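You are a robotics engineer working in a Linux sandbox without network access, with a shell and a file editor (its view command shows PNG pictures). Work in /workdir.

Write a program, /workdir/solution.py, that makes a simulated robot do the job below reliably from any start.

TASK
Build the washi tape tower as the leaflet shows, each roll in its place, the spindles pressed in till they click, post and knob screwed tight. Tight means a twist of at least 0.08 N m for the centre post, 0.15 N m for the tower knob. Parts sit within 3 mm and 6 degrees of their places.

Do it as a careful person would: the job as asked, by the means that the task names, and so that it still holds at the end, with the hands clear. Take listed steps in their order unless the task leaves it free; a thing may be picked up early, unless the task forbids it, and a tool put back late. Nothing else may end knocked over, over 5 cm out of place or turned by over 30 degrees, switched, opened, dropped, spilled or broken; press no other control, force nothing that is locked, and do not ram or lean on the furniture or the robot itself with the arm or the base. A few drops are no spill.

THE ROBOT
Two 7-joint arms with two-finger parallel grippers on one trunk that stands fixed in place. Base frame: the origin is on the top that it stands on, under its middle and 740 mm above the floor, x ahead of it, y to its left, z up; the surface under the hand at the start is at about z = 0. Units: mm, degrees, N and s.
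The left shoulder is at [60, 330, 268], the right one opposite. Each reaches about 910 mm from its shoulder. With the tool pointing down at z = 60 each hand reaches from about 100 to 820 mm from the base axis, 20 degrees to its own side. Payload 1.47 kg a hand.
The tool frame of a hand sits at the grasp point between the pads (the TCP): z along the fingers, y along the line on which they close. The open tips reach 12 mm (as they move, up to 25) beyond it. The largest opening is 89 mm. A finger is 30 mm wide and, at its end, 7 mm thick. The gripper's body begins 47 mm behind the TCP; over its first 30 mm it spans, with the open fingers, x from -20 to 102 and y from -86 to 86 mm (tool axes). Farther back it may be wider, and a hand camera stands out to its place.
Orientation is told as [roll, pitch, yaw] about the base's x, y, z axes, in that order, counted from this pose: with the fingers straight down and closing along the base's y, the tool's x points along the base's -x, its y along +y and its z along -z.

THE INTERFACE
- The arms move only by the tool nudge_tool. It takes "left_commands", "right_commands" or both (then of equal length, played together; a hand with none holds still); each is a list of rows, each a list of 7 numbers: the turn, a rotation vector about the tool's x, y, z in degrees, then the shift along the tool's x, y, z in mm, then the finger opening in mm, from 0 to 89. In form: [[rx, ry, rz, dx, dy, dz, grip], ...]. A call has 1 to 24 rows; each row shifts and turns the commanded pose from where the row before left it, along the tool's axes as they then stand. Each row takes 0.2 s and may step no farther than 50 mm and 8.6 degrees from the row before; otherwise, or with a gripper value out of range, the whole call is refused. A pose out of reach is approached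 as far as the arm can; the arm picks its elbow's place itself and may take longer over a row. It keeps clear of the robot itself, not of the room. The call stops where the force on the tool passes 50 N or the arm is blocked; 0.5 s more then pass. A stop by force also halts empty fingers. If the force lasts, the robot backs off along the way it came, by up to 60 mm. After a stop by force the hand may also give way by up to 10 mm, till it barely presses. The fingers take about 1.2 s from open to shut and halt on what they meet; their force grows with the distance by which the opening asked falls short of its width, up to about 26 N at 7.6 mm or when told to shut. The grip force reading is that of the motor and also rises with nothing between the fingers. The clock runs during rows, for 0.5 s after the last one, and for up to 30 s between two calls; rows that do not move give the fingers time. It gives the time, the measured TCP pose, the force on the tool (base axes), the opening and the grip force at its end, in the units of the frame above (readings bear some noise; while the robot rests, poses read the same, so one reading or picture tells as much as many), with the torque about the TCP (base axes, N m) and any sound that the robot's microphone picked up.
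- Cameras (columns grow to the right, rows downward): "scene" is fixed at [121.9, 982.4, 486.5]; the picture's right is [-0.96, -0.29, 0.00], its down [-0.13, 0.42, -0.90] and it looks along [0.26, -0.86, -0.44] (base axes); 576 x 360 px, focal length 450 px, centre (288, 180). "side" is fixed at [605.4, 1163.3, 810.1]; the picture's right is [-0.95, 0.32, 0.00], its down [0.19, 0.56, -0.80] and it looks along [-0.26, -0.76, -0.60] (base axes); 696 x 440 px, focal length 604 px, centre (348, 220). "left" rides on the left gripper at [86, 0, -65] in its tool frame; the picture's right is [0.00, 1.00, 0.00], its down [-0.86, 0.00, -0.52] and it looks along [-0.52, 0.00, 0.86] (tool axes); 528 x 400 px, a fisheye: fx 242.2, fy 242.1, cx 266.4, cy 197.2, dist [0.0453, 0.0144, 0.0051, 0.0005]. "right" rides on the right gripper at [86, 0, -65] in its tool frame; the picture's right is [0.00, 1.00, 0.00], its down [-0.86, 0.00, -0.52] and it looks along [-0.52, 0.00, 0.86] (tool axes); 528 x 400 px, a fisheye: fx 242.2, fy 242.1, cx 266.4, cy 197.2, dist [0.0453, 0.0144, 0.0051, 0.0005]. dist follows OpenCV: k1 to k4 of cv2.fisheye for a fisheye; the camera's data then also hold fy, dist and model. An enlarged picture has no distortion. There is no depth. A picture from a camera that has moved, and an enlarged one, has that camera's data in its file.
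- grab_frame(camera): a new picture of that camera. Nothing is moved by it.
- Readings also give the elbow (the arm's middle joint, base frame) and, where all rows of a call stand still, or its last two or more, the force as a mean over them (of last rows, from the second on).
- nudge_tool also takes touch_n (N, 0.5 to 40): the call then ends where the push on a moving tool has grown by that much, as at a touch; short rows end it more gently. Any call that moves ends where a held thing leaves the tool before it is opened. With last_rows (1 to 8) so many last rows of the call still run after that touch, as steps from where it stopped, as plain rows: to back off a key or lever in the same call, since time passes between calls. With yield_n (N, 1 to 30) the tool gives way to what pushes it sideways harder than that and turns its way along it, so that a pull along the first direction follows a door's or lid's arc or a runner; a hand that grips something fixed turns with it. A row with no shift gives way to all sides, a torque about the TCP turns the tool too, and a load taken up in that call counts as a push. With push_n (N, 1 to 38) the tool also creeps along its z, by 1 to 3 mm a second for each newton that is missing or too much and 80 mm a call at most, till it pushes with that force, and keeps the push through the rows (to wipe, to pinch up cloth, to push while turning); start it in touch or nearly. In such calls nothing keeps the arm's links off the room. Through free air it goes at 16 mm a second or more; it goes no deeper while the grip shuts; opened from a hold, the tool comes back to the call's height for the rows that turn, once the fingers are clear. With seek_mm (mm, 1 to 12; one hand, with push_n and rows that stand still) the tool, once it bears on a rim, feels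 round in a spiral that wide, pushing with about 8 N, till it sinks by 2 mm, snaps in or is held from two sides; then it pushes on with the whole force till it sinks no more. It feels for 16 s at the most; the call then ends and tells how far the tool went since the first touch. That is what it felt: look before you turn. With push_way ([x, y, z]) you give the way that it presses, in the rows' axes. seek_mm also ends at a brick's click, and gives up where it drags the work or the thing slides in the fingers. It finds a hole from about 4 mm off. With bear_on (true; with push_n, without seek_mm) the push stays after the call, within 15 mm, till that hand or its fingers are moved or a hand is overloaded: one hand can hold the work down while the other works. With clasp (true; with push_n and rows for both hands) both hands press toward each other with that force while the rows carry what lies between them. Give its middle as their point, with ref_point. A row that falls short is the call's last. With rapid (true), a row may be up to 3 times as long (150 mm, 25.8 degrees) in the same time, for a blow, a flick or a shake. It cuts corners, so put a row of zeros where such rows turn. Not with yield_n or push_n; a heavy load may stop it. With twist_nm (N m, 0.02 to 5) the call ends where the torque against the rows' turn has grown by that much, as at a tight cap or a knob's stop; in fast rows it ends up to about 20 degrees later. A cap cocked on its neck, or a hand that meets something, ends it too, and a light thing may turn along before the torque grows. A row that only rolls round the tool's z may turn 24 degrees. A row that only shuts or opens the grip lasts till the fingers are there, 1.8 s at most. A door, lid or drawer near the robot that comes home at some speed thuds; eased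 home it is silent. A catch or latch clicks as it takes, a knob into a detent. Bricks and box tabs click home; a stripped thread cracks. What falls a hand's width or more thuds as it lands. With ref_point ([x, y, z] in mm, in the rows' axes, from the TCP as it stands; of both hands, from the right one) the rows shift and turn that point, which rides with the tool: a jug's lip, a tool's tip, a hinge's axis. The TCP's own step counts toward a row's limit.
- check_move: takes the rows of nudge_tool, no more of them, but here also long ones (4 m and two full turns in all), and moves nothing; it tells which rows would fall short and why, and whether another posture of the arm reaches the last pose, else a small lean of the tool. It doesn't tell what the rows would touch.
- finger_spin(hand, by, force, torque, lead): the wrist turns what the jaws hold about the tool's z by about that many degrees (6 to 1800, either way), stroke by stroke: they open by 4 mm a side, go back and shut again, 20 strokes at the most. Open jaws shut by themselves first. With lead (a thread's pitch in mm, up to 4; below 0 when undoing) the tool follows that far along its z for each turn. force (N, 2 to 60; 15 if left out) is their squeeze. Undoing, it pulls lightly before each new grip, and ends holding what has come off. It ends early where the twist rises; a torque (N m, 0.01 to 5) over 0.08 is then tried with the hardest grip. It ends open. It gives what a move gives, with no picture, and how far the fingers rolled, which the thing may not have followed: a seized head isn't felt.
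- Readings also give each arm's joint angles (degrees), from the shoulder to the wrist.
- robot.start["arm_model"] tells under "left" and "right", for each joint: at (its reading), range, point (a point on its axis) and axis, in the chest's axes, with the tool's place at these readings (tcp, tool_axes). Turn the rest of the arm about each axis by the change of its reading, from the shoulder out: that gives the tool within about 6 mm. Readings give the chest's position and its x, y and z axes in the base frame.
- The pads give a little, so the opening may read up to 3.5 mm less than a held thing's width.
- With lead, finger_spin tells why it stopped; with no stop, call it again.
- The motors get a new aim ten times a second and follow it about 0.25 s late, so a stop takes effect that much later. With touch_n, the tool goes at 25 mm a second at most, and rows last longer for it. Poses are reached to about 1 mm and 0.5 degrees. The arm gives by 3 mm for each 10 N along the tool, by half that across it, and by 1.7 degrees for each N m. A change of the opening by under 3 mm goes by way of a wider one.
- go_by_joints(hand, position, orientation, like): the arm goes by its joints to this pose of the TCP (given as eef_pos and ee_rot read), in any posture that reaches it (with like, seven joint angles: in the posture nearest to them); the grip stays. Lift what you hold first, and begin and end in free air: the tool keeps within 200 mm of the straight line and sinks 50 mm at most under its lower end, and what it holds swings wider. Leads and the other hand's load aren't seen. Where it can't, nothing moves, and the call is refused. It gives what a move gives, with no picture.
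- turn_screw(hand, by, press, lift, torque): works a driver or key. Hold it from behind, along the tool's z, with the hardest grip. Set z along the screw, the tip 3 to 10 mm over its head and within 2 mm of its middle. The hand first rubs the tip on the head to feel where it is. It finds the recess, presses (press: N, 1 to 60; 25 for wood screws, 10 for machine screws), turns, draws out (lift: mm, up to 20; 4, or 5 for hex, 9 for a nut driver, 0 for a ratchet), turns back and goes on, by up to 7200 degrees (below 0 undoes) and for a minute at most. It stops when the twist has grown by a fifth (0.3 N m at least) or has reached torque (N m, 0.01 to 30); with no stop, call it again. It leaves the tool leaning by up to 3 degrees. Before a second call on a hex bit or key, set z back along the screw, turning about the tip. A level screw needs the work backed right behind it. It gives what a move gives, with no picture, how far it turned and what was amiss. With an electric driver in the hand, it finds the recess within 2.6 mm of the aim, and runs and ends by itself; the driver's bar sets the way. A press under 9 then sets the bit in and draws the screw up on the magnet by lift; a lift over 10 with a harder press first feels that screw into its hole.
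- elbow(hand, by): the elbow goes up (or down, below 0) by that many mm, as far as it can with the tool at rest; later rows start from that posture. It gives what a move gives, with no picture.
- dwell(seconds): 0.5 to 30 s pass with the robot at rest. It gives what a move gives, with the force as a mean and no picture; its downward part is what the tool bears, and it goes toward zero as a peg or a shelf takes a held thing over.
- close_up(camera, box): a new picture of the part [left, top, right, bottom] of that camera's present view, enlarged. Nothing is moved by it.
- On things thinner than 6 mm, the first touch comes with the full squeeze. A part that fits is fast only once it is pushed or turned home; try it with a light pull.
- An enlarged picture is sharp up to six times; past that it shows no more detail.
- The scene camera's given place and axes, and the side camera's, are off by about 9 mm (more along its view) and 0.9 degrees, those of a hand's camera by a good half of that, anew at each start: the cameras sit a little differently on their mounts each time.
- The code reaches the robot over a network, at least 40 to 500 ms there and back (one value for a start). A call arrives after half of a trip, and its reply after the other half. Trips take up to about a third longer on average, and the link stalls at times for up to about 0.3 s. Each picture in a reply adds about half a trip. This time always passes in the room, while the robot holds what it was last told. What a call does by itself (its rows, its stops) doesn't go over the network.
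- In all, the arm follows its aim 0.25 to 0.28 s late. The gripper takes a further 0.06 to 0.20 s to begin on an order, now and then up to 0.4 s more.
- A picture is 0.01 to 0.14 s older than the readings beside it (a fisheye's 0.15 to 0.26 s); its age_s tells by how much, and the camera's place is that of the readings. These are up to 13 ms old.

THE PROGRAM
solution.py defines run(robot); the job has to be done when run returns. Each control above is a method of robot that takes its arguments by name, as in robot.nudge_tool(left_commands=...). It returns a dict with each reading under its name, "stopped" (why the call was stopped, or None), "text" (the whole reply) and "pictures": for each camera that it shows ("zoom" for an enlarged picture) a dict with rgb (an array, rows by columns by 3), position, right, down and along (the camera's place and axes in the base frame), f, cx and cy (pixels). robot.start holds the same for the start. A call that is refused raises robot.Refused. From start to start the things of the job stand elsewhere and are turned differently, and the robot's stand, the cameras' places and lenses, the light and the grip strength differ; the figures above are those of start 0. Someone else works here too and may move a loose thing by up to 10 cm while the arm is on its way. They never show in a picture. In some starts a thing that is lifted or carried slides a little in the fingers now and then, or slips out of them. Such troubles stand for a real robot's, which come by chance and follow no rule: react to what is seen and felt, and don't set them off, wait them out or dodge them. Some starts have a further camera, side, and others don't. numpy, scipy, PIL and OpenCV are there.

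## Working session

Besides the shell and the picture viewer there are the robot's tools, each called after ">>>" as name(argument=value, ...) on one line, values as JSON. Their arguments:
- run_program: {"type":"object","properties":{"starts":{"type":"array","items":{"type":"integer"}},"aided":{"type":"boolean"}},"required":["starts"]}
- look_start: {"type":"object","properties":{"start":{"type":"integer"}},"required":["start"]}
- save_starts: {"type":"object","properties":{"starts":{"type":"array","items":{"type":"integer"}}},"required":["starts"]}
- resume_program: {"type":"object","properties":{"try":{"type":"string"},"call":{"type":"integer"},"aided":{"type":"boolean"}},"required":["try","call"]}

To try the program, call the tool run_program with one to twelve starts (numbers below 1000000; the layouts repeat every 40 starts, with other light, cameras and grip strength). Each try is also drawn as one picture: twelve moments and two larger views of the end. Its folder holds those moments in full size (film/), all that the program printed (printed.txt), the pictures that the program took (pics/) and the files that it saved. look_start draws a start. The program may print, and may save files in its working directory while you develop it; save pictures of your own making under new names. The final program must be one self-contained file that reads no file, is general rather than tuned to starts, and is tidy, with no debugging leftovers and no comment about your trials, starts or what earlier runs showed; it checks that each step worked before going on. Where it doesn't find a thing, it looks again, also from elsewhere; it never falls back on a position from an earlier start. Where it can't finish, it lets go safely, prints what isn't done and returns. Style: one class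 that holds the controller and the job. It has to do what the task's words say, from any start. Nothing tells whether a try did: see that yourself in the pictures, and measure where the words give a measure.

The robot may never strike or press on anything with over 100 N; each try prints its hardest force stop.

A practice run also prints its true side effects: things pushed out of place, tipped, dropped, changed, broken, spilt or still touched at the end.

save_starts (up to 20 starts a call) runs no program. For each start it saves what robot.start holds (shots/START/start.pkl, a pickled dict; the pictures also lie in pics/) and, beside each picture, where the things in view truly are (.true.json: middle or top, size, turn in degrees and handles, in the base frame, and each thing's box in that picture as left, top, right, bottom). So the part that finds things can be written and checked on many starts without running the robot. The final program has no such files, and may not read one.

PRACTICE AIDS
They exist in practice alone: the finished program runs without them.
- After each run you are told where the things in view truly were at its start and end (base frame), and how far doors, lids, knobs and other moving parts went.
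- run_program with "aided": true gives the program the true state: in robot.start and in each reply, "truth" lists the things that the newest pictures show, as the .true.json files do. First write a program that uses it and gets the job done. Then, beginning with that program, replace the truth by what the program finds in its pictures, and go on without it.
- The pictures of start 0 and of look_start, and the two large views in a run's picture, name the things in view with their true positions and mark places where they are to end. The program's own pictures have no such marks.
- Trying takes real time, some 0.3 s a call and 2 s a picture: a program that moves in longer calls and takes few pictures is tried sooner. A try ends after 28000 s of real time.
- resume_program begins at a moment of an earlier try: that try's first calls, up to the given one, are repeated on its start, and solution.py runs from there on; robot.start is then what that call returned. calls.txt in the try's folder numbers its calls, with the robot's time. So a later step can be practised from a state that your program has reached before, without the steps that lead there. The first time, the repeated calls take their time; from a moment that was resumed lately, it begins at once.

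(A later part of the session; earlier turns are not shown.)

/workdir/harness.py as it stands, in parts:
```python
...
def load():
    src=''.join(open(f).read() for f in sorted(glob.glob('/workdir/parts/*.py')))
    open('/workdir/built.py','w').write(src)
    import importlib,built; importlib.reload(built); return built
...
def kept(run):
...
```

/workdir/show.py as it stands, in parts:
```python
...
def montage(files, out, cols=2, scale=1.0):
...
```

```bash
cd /workdir && sed -n 440,520p runs/034_start13/log.txt | cut -c1-170; cat show.py | head -50; grep -n "HEARD" runs/034_start13/log.txt
```

```text
1022       [-0.30 0.48 18.96] [-0.63 0.34 0.26]
1023       [0.26 0.61 15.36] [-0.24 -0.11 -0.15]
1024       [0.12 -0.87 12.06] [-0.16 0.32 0.28]
1026       [0.08 0.65 8.16] [0.01 0.32 0.03]
1027       [0.38 -0.55 5.16] [-0.27 0.09 -0.02]
1028       [-0.34 0.11 1.56] [-0.06 -0.01 -0.25]
1030       [0.36 -0.49 0.16] [-0.04 0.07 0.25]
1030       [0.36 -0.49 29.66] [-0.04 0.07 0.25]
1031       [0.00 0.18 20.46] [-0.21 0.38 -0.19]
1033       [0.56 -0.39 11.16] [0.01 -0.28 -0.10]
1034       [-0.04 0.31 2.16] [0.14 0.03 0.10]
1036       [0.20 0.08 0.16] [-0.07 -0.09 -0.16]
1036 seated [0.20 0.08 0.97] 1
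1039   tower [362.66 -58.14 0.01] [0.15 -0.23 0.32] 56 1.617 q 0.491
1039 inspect blue roll [0.49 -0.49 -1.31] q 0.646
1054   joints [11.30 17.20 48.50 113.60 -15.50 56.00 -51.00]
1054   tower [361.67 -59.26 0.44] [-0.99 -1.11 0.43] 56 2.504 q 0.516
1058      press [342.50 -95.60 119.40] [0.75 0.51 -0.37]
1059      press [342.70 -95.90 117.60] [-0.09 0.28 0.44]
1060      press [342.50 -95.70 116.00] [0.14 0.35 0.14]
1062      press [342.50 -95.60 114.30] [-0.06 0.17 1.49]
1063      press [342.60 -95.70 114.20] [-0.04 0.09 2.68]
1065 HEARD nudge_tool snap
1065      press [342.60 -95.70 113.30] [0.09 0.25 3.22]
1067 pressed spindle in the green ring 5.000 0
1067   tower [361.36 -59.30 0.44] [-0.31 -0.05 -0.00] 0 2.466 q 0.548
1067 inspect blue roll [1.13 0.50 -0.62] q 0.569
1067 plan yellow roll left lean 0.000 heading -25.666 20.593 [0.00 0.00 0.00] False
1072   joints [22.40 -60.60 40.70 158.10 35.60 77.70 11.20]
1073 pick yellow roll [141.74 97.39 0.00] [-0.87 -0.02 0.00] q 0.370
1083 gripped 41.500 27.600 [-0.32 -0.00 27.50]
1088   joints [20.50 0.40 31.30 128.80 -0.10 50.50 -5.80]
1090      held [-0.59 1.13 0.00] [0.03 0.24 0.00] 0.560
1090   tower [361.78 -59.62 0.28] [0.42 -0.31 -0.16] 0 2.437 q 0.589
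1094       [0.03 -0.50 18.80] [0.92 0.04 -0.02]
1095       [0.43 -0.00 14.90] [0.34 -0.08 -0.34]
1097       [0.13 0.40 11.60] [0.01 -0.02 -0.27]
1098       [-0.17 -0.30 8.00] [0.22 -0.09 -0.21]
1100       [-0.27 -0.20 4.60] [0.36 -0.13 -0.42]
1101       [0.63 0.30 1.50] [0.07 0.36 0.00]
1103       [0.53 -0.00 -0.10] [0.33 -0.52 -0.51]
1103       [0.53 -0.00 29.40] [0.33 -0.52 -0.51]
1104       [-0.77 0.30 20.40] [0.32 -0.08 -0.23]
1105       [-0.67 -0.40 10.80] [0.30 0.04 -0.31]
1107       [0.63 0.10 2.00] [-0.09 0.13 -0.28]
1108       [-0.27 -0.40 -0.10] [0.18 -0.03 -0.03]
1108 seated [-0.27 -0.40 0.12] 0
1113   tower [361.65 -59.51 0.56] [-0.13 0.10 0.29] 0 2.476 q 0.556
1113 inspect yellow roll [0.32 -0.65 -0.89] q 0.488
1114 plan purple roll left lean 0.000 heading -2.774 10.476 [0.00 0.00 0.00] False
1119   joints [31.90 -31.50 44.20 144.60 24.30 61.50 56.80]
1120 pick purple roll [117.65 -6.18 0.02] [-1.99 -0.38 0.02] q 0.442
1129 gripped 41.800 27.500 [-0.07 -0.00 27.50]
1137   joints [17.50 16.90 42.40 113.10 -13.80 55.00 -50.80]
1138      held [0.67 0.44 -0.03] [0.17 0.10 0.00] 0.502
1138   tower [361.90 -59.16 0.05] [0.25 0.36 -0.51] 0 2.433 q 0.590
1141       [0.72 -0.40 18.03] [-0.09 0.33 0.82]
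1143       [0.52 0.10 14.23] [-0.24 -0.26 -0.08]
1144       [-0.18 0.20 10.73] [-0.33 -0.05 -0.13]
1146       [-0.08 -0.00 7.43] [-0.33 0.03 -0.31]
1147       [0.22 -0.40 3.93] [-0.26 -0.12 -0.03]
1148       [-0.08 -0.20 0.33] [-0.46 -0.19 0.15]
1148       [-0.08 -0.20 14.83] [-0.46 -0.19 0.15]
1150       [-0.18 0.40 5.33] [-0.43 0.11 -0.03]
1151       [-0.08 -0.40 0.33] [-0.27 0.02 -0.02]
1151 seated [-0.08 -0.40 0.78] 0
1155   tower [361.83 -59.38 0.43] [-0.07 -0.22 0.38] 0 2.475 q 0.550
1155 inspect purple roll [0.12 -0.79 -0.24] q 0.460
1155 plan pink roll left lean 0.000 heading -48.435 21.802 [0.00 0.00 0.00] False
1159   joints [16.60 -46.80 34.10 155.70 26.40 67.90 -17.50]
1160 pick pink roll [215.73 108.89 -0.02] [-0.98 0.54 -0.02] q 0.343
1168 gripped 40.800 27.300 [0.58 0.00 26.80]
1173   joints [-2.10 0.90 53.70 128.70 -0.50 50.50 -5.60]
1174      held [-0.75 1.06 0.00] [0.06 0.24 0.00] 0.536
1174   tower [361.68 -59.73 0.45] [-0.15 -0.35 0.02] 0 2.414 q 0.599
1178       [0.79 0.19 19.70] [-0.54 0.10 -1.17]
1179       [1.03 0.51 16.20] [-0.02 0.15 -0.45]
1181       [-0.07 -0.29 12.70] [-0.26 -0.01 -0.02]
1182       [-0.57 0.71 9.70] [-0.21 0.15 -0.17]
1184       [-0.07 -0.49 5.30] [-0.29 0.18 -0.59]
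1185       [0.13 -0.29 2.30] [0.13 0.14 -0.55]
import sys, cv2, numpy as np
def montage(files, out, cols=2, scale=1.0):
    ims=[cv2.imread(f) if isinstance(f,str) else f for f in files]
    ims=[cv2.resize(i,None,fx=scale,fy=scale,interpolation=cv2.INTER_CUBIC if scale>1 else cv2.INTER_AREA) for i in ims]
    h=max(i.shape[0] for i in ims); w=max(i.shape[1] for i in ims)
    rows=(len(ims)+cols-1)//cols
    M=np.zeros((rows*h,cols*w,3),np.uint8)
    for k,i in enumerate(ims):
        M[k//cols*h:k//cols*h+i.shape[0],k%cols*w:k%cols*w+i.shape[1]]=i
    cv2.imwrite(out,M)
if __name__=='__main__':
    montage(sys.argv[4:],sys.argv[1],int(sys.argv[2]),float(sys.argv[3]))
118:342 HEARD nudge_tool snap
146:388 HEARD nudge_tool snap
177:466 HEARD nudge_tool snap
189:505 HEARD nudge_tool thud
244:639 HEARD nudge_tool pop
265:666 HEARD nudge_tool snap
286:703 HEARD nudge_tool pop
303:727 HEARD nudge_tool snap
407:941 HEARD nudge_tool pop
462:1065 HEARD nudge_tool snap
```

```bash
cd /workdir && cat parts/70_job.py | sed -n 330,570p
```

```text
            rot = self.tool(self.heading(standing.pos - self.arms[hand].shoulder) + roll)
            if self.reachable(hand, self.grip_pose(standing, rot, np.zeros(3)), rot):
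                break
        else:
            raise RuntimeError("no hand can get straight over it")
        self.ready(hand, part.width + 12.0)
        self.travel(hand, self.grip_pose(standing, rot, np.zeros(3)) + 55.0 * UP, rot)
        standing.pos = self.seat(part) + self.check(part) * UP
        standing.pos[:2] = self.seat(part)[:2]
        self.close_in(hand, self.grip_pose(standing, rot, np.zeros(3)))
        tare = self.force(hand)
        self.grip(part, hand)
        self.follow(hand, [], rest=3)
        return tare

    def regrip(self, part, roll, z):
        """Lets go, rolls the hand and takes hold again at a height. Returns the force without a load."""
        hand = part.hand
        self.follow(hand, [(self.pose(hand)[0], self.arms[hand].aim[1])], rest=0)
        self.set_grip(hand, part.width + 9.0)
        self.spin(hand, roll, 20.0)
        self.shift(hand, (z - self.pose(hand)[0][2]) * UP, rest=3)
        tare = self.force(hand)
        self.set_grip(hand, 0.0)
        self.follow(hand, [], rest=3)
        self.track(part)
        return tare

    def screw(self, part):
        """Screws a part down, stroke by stroke, till more twist than the task asks for is felt twice."""
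        tare, hand = self.reach_for(part, 140.0), part.hand
        (most, least, free), z = THREADS[part.kind], self.pose(hand)[0][2]
        twist, felt = None, 0
        for _ in range(26):
            self.press(hand, tare, 8.0 if twist else 5.0, 6)
            before = self.roll(hand)
            if twist:
                stopped = self.spin(hand, before - 21.0, 0.9, twist_nm=max(twist, least))
                felt += bool(stopped)
                if not stopped:
                    twist = twist - 0.015 if twist > least - 0.02 else None
            else:
                stopped = self.spin(hand, -140.0, 20.0 if part.wound + 280.0 <= free else 5.0, 1.0, twist_nm=0.06)
                part.wound += before - self.roll(hand)
                z -= (before - self.roll(hand)) / 360.0
                twist, felt = most if stopped else None, 0
            self.log("stroke", _, before - self.roll(hand), bool(stopped), "twist", twist, felt, self.pose(hand)[0], z, self.force(hand) - tare, self.state[hand + "_moment"][2], self.loose_spindles())
            self.base.pos = self.at_height(self.pose(hand)[0], 0.0)
            if felt == 2:
                part.fast = True
                return self.press(hand, tare, 0.0, 4)
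            tare = self.regrip(part, self.roll(hand) if twist and self.roll(hand) > -110.0 else 140.0, z)
        raise RuntimeError("it does not get tight")

    def loosen(self, part):
        """Undoes a screwed part by most of a turn."""
        tare, hand = self.reach_for(part, -120.0), part.hand
        part.fast = False
        self.press(hand, tare, 10.0)
        self.spin(hand, 120.0, 5.0, 1.0)
        part.wound -= 240.0
        self.base.pos = self.at_height(self.pose(hand)[0], 0.0)
        self.press(hand, tare, 0.0)
        self.release(part)

    def press_home(self, spindle, load):
        """Presses with shut fingers on a spindle, or on the plate where it lies on it."""
        for hand, about in ((hand, about) for hand in self.hands_over(self.base.pos) for about in (0.0, 180.0)):
            out = self.seat(spindle) - self.base.pos
            rot = self.tool(self.heading(out) + about)
            pos = self.at_height(self.base.pos + 0.9 * out, 93.0 + self.tips(0.0))
            if abs(self.wrist_angles(hand, pos, rot)[1]) < 150.0 and self.reachable(hand, pos, rot):
                break
        else:
            raise RuntimeError("no hand can get straight over a spindle")
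        self.ready(hand, 0.0)
        before = self.seat(spindle)
        self.travel(hand, pos + 42.0 * UP, rot, 160.0)
        self.measure_tower(self.zoom(hand, self.frame()))
        self.arrive(hand, [(self.at_height(pos + self.seat(spindle) - before, pos[2] + 10.0), rot)], rest=3)
        tare, self.popped = self.force(hand), False
        self.descend(hand, pos[2], 3.0)
        self.press(hand, tare, load)
        self.rise(hand)

    def mend_spindles(self):
        """Presses on the spindles in turn, with the knob undone and harder each round, till all have clicked in."""
        if self.parts[-1].fast:
            self.loosen(self.parts[-1])
        for load in (5.0, 9.0, 14.0):
            here = self.pose(self.hand)[0]
            for spindle in sorted(self.spindles(), key=lambda part: self.flat(self.seat(part) - here)):
                for _ in range(5):
                    self.press_home(spindle, load)
                    self.log("pressed", spindle.name, load, self.loose_spindles())
                    if not self.loose_spindles():
                        return
                    if not self.popped:
                        break
        raise RuntimeError("a spindle does not click in")

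    def height_over_seat(self, part, least, sides=4):
        """Looks for a part on the tower, from so many sides at most. Returns how high it sits, or None."""
        hand = self.hand
        azimuth = self.heading(self.base.pos - self.arms[hand].shoulder)
        here = [None] if self.flat(self.pose(hand)[0] - self.base.pos) < 180.0 else []
        for roll in (here + [-110.0, 0.0, 110.0])[:sides]:
            above = self.at_height(self.seat(part), 190.0)
            if roll is not None and not self.viewpoint(hand, above, self.tool(azimuth + roll)):
                continue
            view = self.zoom(hand, self.frame() + [self.thing(part.kind, self.seat(part))])
            if not self.see_tower(view):
                continue
            seen = self.thing(part.kind, self.seat(part) + (0.0 if part.fast else 3.0) * UP, self.base.rot)
            play = 1.2 if "roll" in part.kind else 0.3
            quality = self.match([view], [seen], [play, play, 2, 0, 0, 0], self.things(but=[part]))
            self.keep("inspect", [view], [seen] + self.frame())
            self.log("inspect", part.name, seen.pos - self.seat(part), "q", quality)
            if quality > least:
                return seen.pos[2] - self.seat(part)[2]
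        if self.base_lost:
            raise RuntimeError("the base is not where it was seen")
        return None

    def check(self, part):
        """Makes sure that a part is on the tower. Returns its height over its seat."""
        height = self.height_over_seat(part, 0.36)
        if height is None:
            part.pos, part.placed = self.seat(part), False
            raise RuntimeError("it is not seen on the tower")
        return height

    def recover(self, part):
        """Gets the hand into free air after a mishap and notes what has become of the part."""
        hand = self.hand
        self.arms[hand].aim = self.pose(hand)
        if part.placed or part is self.base or not self.holds(part):
            if part.hand is not None:
                part.pos, part.hand = self.pose(hand)[0], None
            if not part.placed:
                self.lose(part)
            self.open_up(hand)
        self.rise(hand)
        if self.base_lost:
            self.find_base(hand)
            self.base_lost = False

    def fit(self, part):
        """Does one step of the leaflet, or what is left of it, and checks it."""
        if part.hand and part.mishaps % 2 == 0:
            self.put_down(part, self.stands(part))
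        if not part.placed and not part.hand:
            self.take(part)
        if not part.placed:
            self.insert(part)
        if self.loose_spindles():
            self.check(part)
            self.mend_spindles()
        if not part.fast:
            self.screw(part)
            self.release(part)
        if self.check(part) > 2.5:
            part.fast = part.kind not in THREADS
            raise RuntimeError("it is not down on its seat")
        if self.loose_spindles():
            raise RuntimeError("a spindle has popped out")

    def persist(self, step, part):
        """Does a step, and tries again where something goes amiss."""
        for part.mishaps in range(9):
            try:
                if part.mishaps:
                    self.recover(part)
                return step(part)
            except (RuntimeError, self.robot.Refused) as mishap:
                print(f"{part.name}: {mishap}")
                self.log("TROUBLE", part.name, mishap, self.pose(self.hand)[0], self.gap(self.hand), self.loose_spindles())
        raise LookupError(f"the step with the {part.name} keeps failing")

    def prepare(self, base):
        """Finds all parts and makes sure that a hand can stand straight over the base."""
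        self.park("right")
        self.park("left")
        self.survey()
        if not self.hands_over(base.pos, 232.0):
            self.slide(base)

    def slide(self, base):
        """Pinches the base by its stud and slides it to the nearest free place that a hand gets over."""
        rim, others = base.pos + self.circle(74.0, 0.0)[:, :3], self.things(but=[base])
        for way in (length * out for length in range(10, 160, 5) for out in self.ray(np.arange(0.0, 360.0, 10.0))):
            if (self.hands_over(base.pos + way, 238.0)
                    and self.clearance(np.vstack([rim + way / 2.0, rim + way]), others) > 5.0):
                grip = self.plan(base, [self.thing("base", base.pos + way, base.rot)], LEANS)
                if grip:
                    break
        else:
            raise LookupError("there is no room for the base within reach")
        self.grasp(base, *grip)
        self.shift(base.hand, way, step=3.0, rest=3)
        self.track(base)
        self.release(base)
        self.measure_tower(self.zoom(self.hand, [base]))
        if not self.hands_over(base.pos, 225.0):
            raise RuntimeError("it has not followed the hand")

    def leave(self):
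        """Sets down what is still held and takes both hands clear."""
        try:
            for part in self.parts:
                if self.holds(part) and not part.placed:
                    self.rise(part.hand)
                    self.put_down(part, self.stands(part))
        except (RuntimeError, self.robot.Refused) as mishap:
            print(f"Setting down failed: {mishap}")
        self.open_up(self.hand)
        try:
            self.park(self.hand)
        except (RuntimeError, self.robot.Refused) as mishap:
            print(f"Parking failed: {mishap}")

    def build(self):
        """Builds the tower, and tells what is not done if that fails."""
        undone = list(self.parts)
        try:
            self.persist(self.prepare, self.base)
            while undone:
                self.persist(self.fit, undone[0])
                undone.pop(0)
            print("The tower is built.")
        except LookupError as reason:
            print(f"Stopped: {reason}. Not done: {', '.join(part.name for part in undone)}.")
        self.leave()
```

```bash
cd /workdir && cat > v13.py <<'E'
import pickle,cv2,numpy as np,sys
from show import montage
f=open('runs/034_start13/kept.pkl','rb'); ims=[]
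while True:
    try: k=pickle.load(f)
    except EOFError: break
    if 900<k['time']<1060:
        print(k['tag'],k['time'])
        im=cv2.imdecode(k['views'][0].rgb,1)[:,:,::-1].copy()
        im=cv2.resize(im,(520,520))
        cv2.putText(im,f"{k['tag']} {k['time']:.0f}",(5,20),0,0.7,(0,0,255),2)
        ims.append(im)
montage(ims,'v/m13.png',3)
E
python3 v13.py
```

```text
inspect 902.0
pick 907.3
present 935.8
present 946.1
pick 991.7
present 1006.8
present 1017.8
inspect 1039.1
```

View /workdir/v/m13.png

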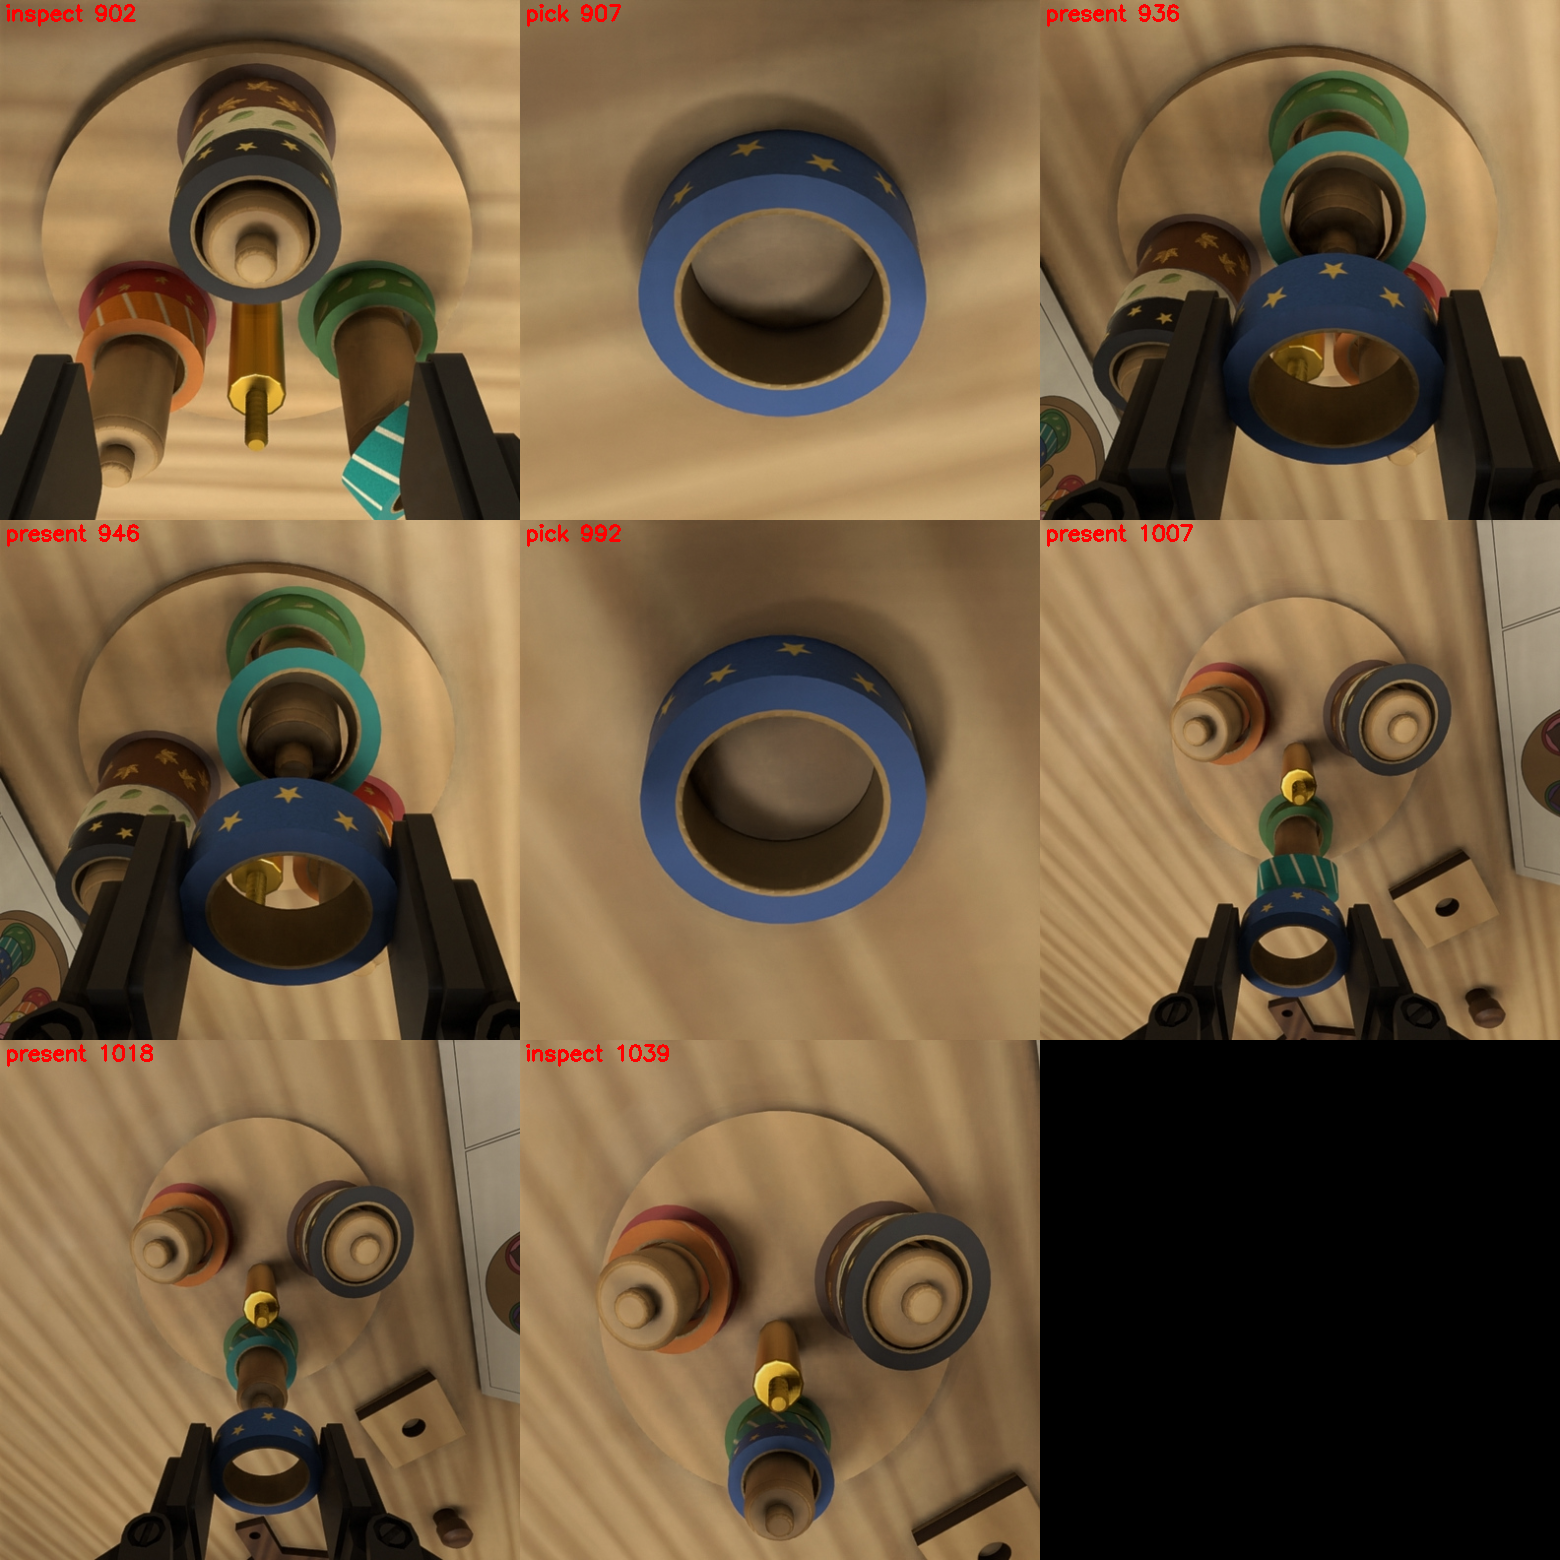

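```bash
cd /workdir && awk '$1>=728 && $1<=850' runs/034_start13/log.txt | cut -c1-150; sed -i 's/900<k\[.time.\]<1060/745<k["time"]<885/' v13.py && python3 v13.py
```

```text
729 pressed spindle in the red ring 5.000 0
729   tower [362.13 -57.72 0.29] [-0.14 0.25 0.04] 0 1.381 q 0.540
729 inspect red roll [0.71 -0.54 -1.22] q 0.570
729 plan cream roll left lean 0.000 heading -1.727 22.000 [0.00 0.00 0.00] False
733   joints [125.50 67.30 -134.50 157.20 41.50 83.90 -40.30]
735 pick cream roll [304.20 322.41 0.04] [-0.86 -0.20 0.04] q 0.414
743 gripped 41.200 27.300 [-0.32 -0.00 27.80]
749   joints [114.40 58.50 -89.60 107.20 59.70 80.70 -4.10]
750      held [-0.38 1.35 -0.00] [0.31 0.46 0.00] 0.458
750   tower [361.76 -58.81 0.19] [-0.36 -1.08 -0.10] 0 1.276 q 0.571
753       [0.19 -0.22 19.11] [0.82 -0.25 0.36]
755       [-0.13 -0.17 15.71] [0.14 -0.43 -0.12]
756       [-0.13 -0.27 12.31] [0.21 -0.33 0.04]
758       [-0.13 0.73 8.71] [0.03 -0.75 0.14]
759       [-0.03 -0.07 5.51] [0.14 -0.52 -0.04]
760       [0.09 -0.22 1.71] [-0.02 -0.30 -0.35]
762       [-0.03 -0.17 0.71] [0.10 -0.40 0.06]
763       [0.37 -0.37 -0.49] [-0.31 -0.13 0.10]
763       [0.37 -0.37 29.01] [-0.31 -0.13 0.10]
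765       [-0.23 0.73 20.11] [0.04 -0.24 0.15]
766       [0.17 0.33 10.91] [-0.05 -0.23 0.03]
767       [0.27 -0.07 2.21] [0.05 -0.04 0.01]
769       [-0.01 -0.32 -0.29] [-0.19 -0.38 0.04]
769 seated [-0.01 -0.32 0.02] 0
772   tower [361.95 -58.90 0.40] [0.19 -0.09 0.21] 0 1.349 q 0.588
772 inspect cream roll [1.55 -0.42 0.73] q 0.507
772 plan teal roll left lean 15.000 heading 2.223 10.602 [0.00 0.00 0.00] False
778   joints [129.20 71.90 -142.60 161.50 26.30 98.80 -38.10]
779 pick teal roll [201.96 335.72 0.04] [-0.81 0.18 0.04] q 0.500
788 gripped 40.600 27.400 [5.16 0.00 30.50]
794   joints [111.00 30.20 -57.60 103.70 13.10 67.00 -69.00]
796      held [-2.81 0.24 -0.03] [0.06 0.50 -0.00] 0.304
796   tower [362.24 -58.11 0.05] [0.29 0.78 -0.35] 0 1.238 q 0.590
797      held [-1.39 -0.17 -0.02] [-0.02 0.02 -0.00] 0.279
797   tower [362.43 -58.05 0.22] [0.19 0.06 0.17] 0 1.264 q 0.586
801       [-0.17 -0.13 19.50] [0.60 -0.23 0.73]
802       [-0.29 -0.27 16.49] [0.20 0.30 0.01]
804       [0.53 0.27 12.60] [0.24 -0.09 -0.41]
805       [-0.37 -0.33 9.50] [0.20 0.09 -0.22]
806       [-0.28 0.28 5.60] [0.42 0.21 -0.31]
808       [-0.27 -0.13 2.20] [0.39 0.20 -0.16]
809       [0.63 0.27 0.50] [0.57 0.72 0.30]
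811       [0.18 -0.25 0.40] [1.28 0.87 2.35]
811 seated [0.18 -0.25 45.18] 0
814   tower [362.17 -57.94 0.04] [-0.26 0.11 -0.18] 56 1.400 q 0.519
814 inspect teal roll [-1.02 -1.31 -2.35] q 0.231
818   joints [104.10 15.30 -51.40 110.70 13.90 60.40 -115.20]
818   tower [362.70 -58.64 0.35] [0.52 -0.70 0.31] 56 1.543 q 0.517
818 inspect teal roll [-2.36 -3.14 -2.44] q 0.380
818 plan orange roll left lean 0.000 heading -32.551 21.543 [0.00 0.00 0.00] False
825   joints [90.30 -25.20 -40.20 142.20 -18.80 58.80 30.20]
826 pick orange roll [302.39 67.87 -0.00] [-1.89 0.69 -0.00] q 0.418
835 gripped 41.700 28.100 [-0.03 -0.00 27.10]
838   joints [103.30 1.10 -52.00 128.60 1.10 50.30 7.30]
839      held [-0.47 1.28 0.01] [0.06 0.24 0.00] 0.540
839   tower [362.03 -58.71 0.37] [-0.67 -0.07 0.02] 0 1.290 q 0.541
843       [0.13 0.22 19.29] [-0.23 0.41 -0.87]
844       [0.33 0.22 16.09] [-0.08 0.05 0.07]
846       [0.23 0.22 12.59] [-0.07 -0.01 0.31]
847       [-0.07 -0.38 8.79] [-0.24 -0.13 -0.13]
848       [-0.17 -0.78 5.39] [-0.51 -0.17 0.36]
850       [-0.47 0.12 1.89] [-0.32 -0.38 0.18]
present 749.7
inspect 772.4
pick 779.1
present 795.5
present 797.2
inspect 814.2
inspect 818.5
pick 826.4
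present 839.4
inspect 863.6
pick 869.0
present 883.4
```

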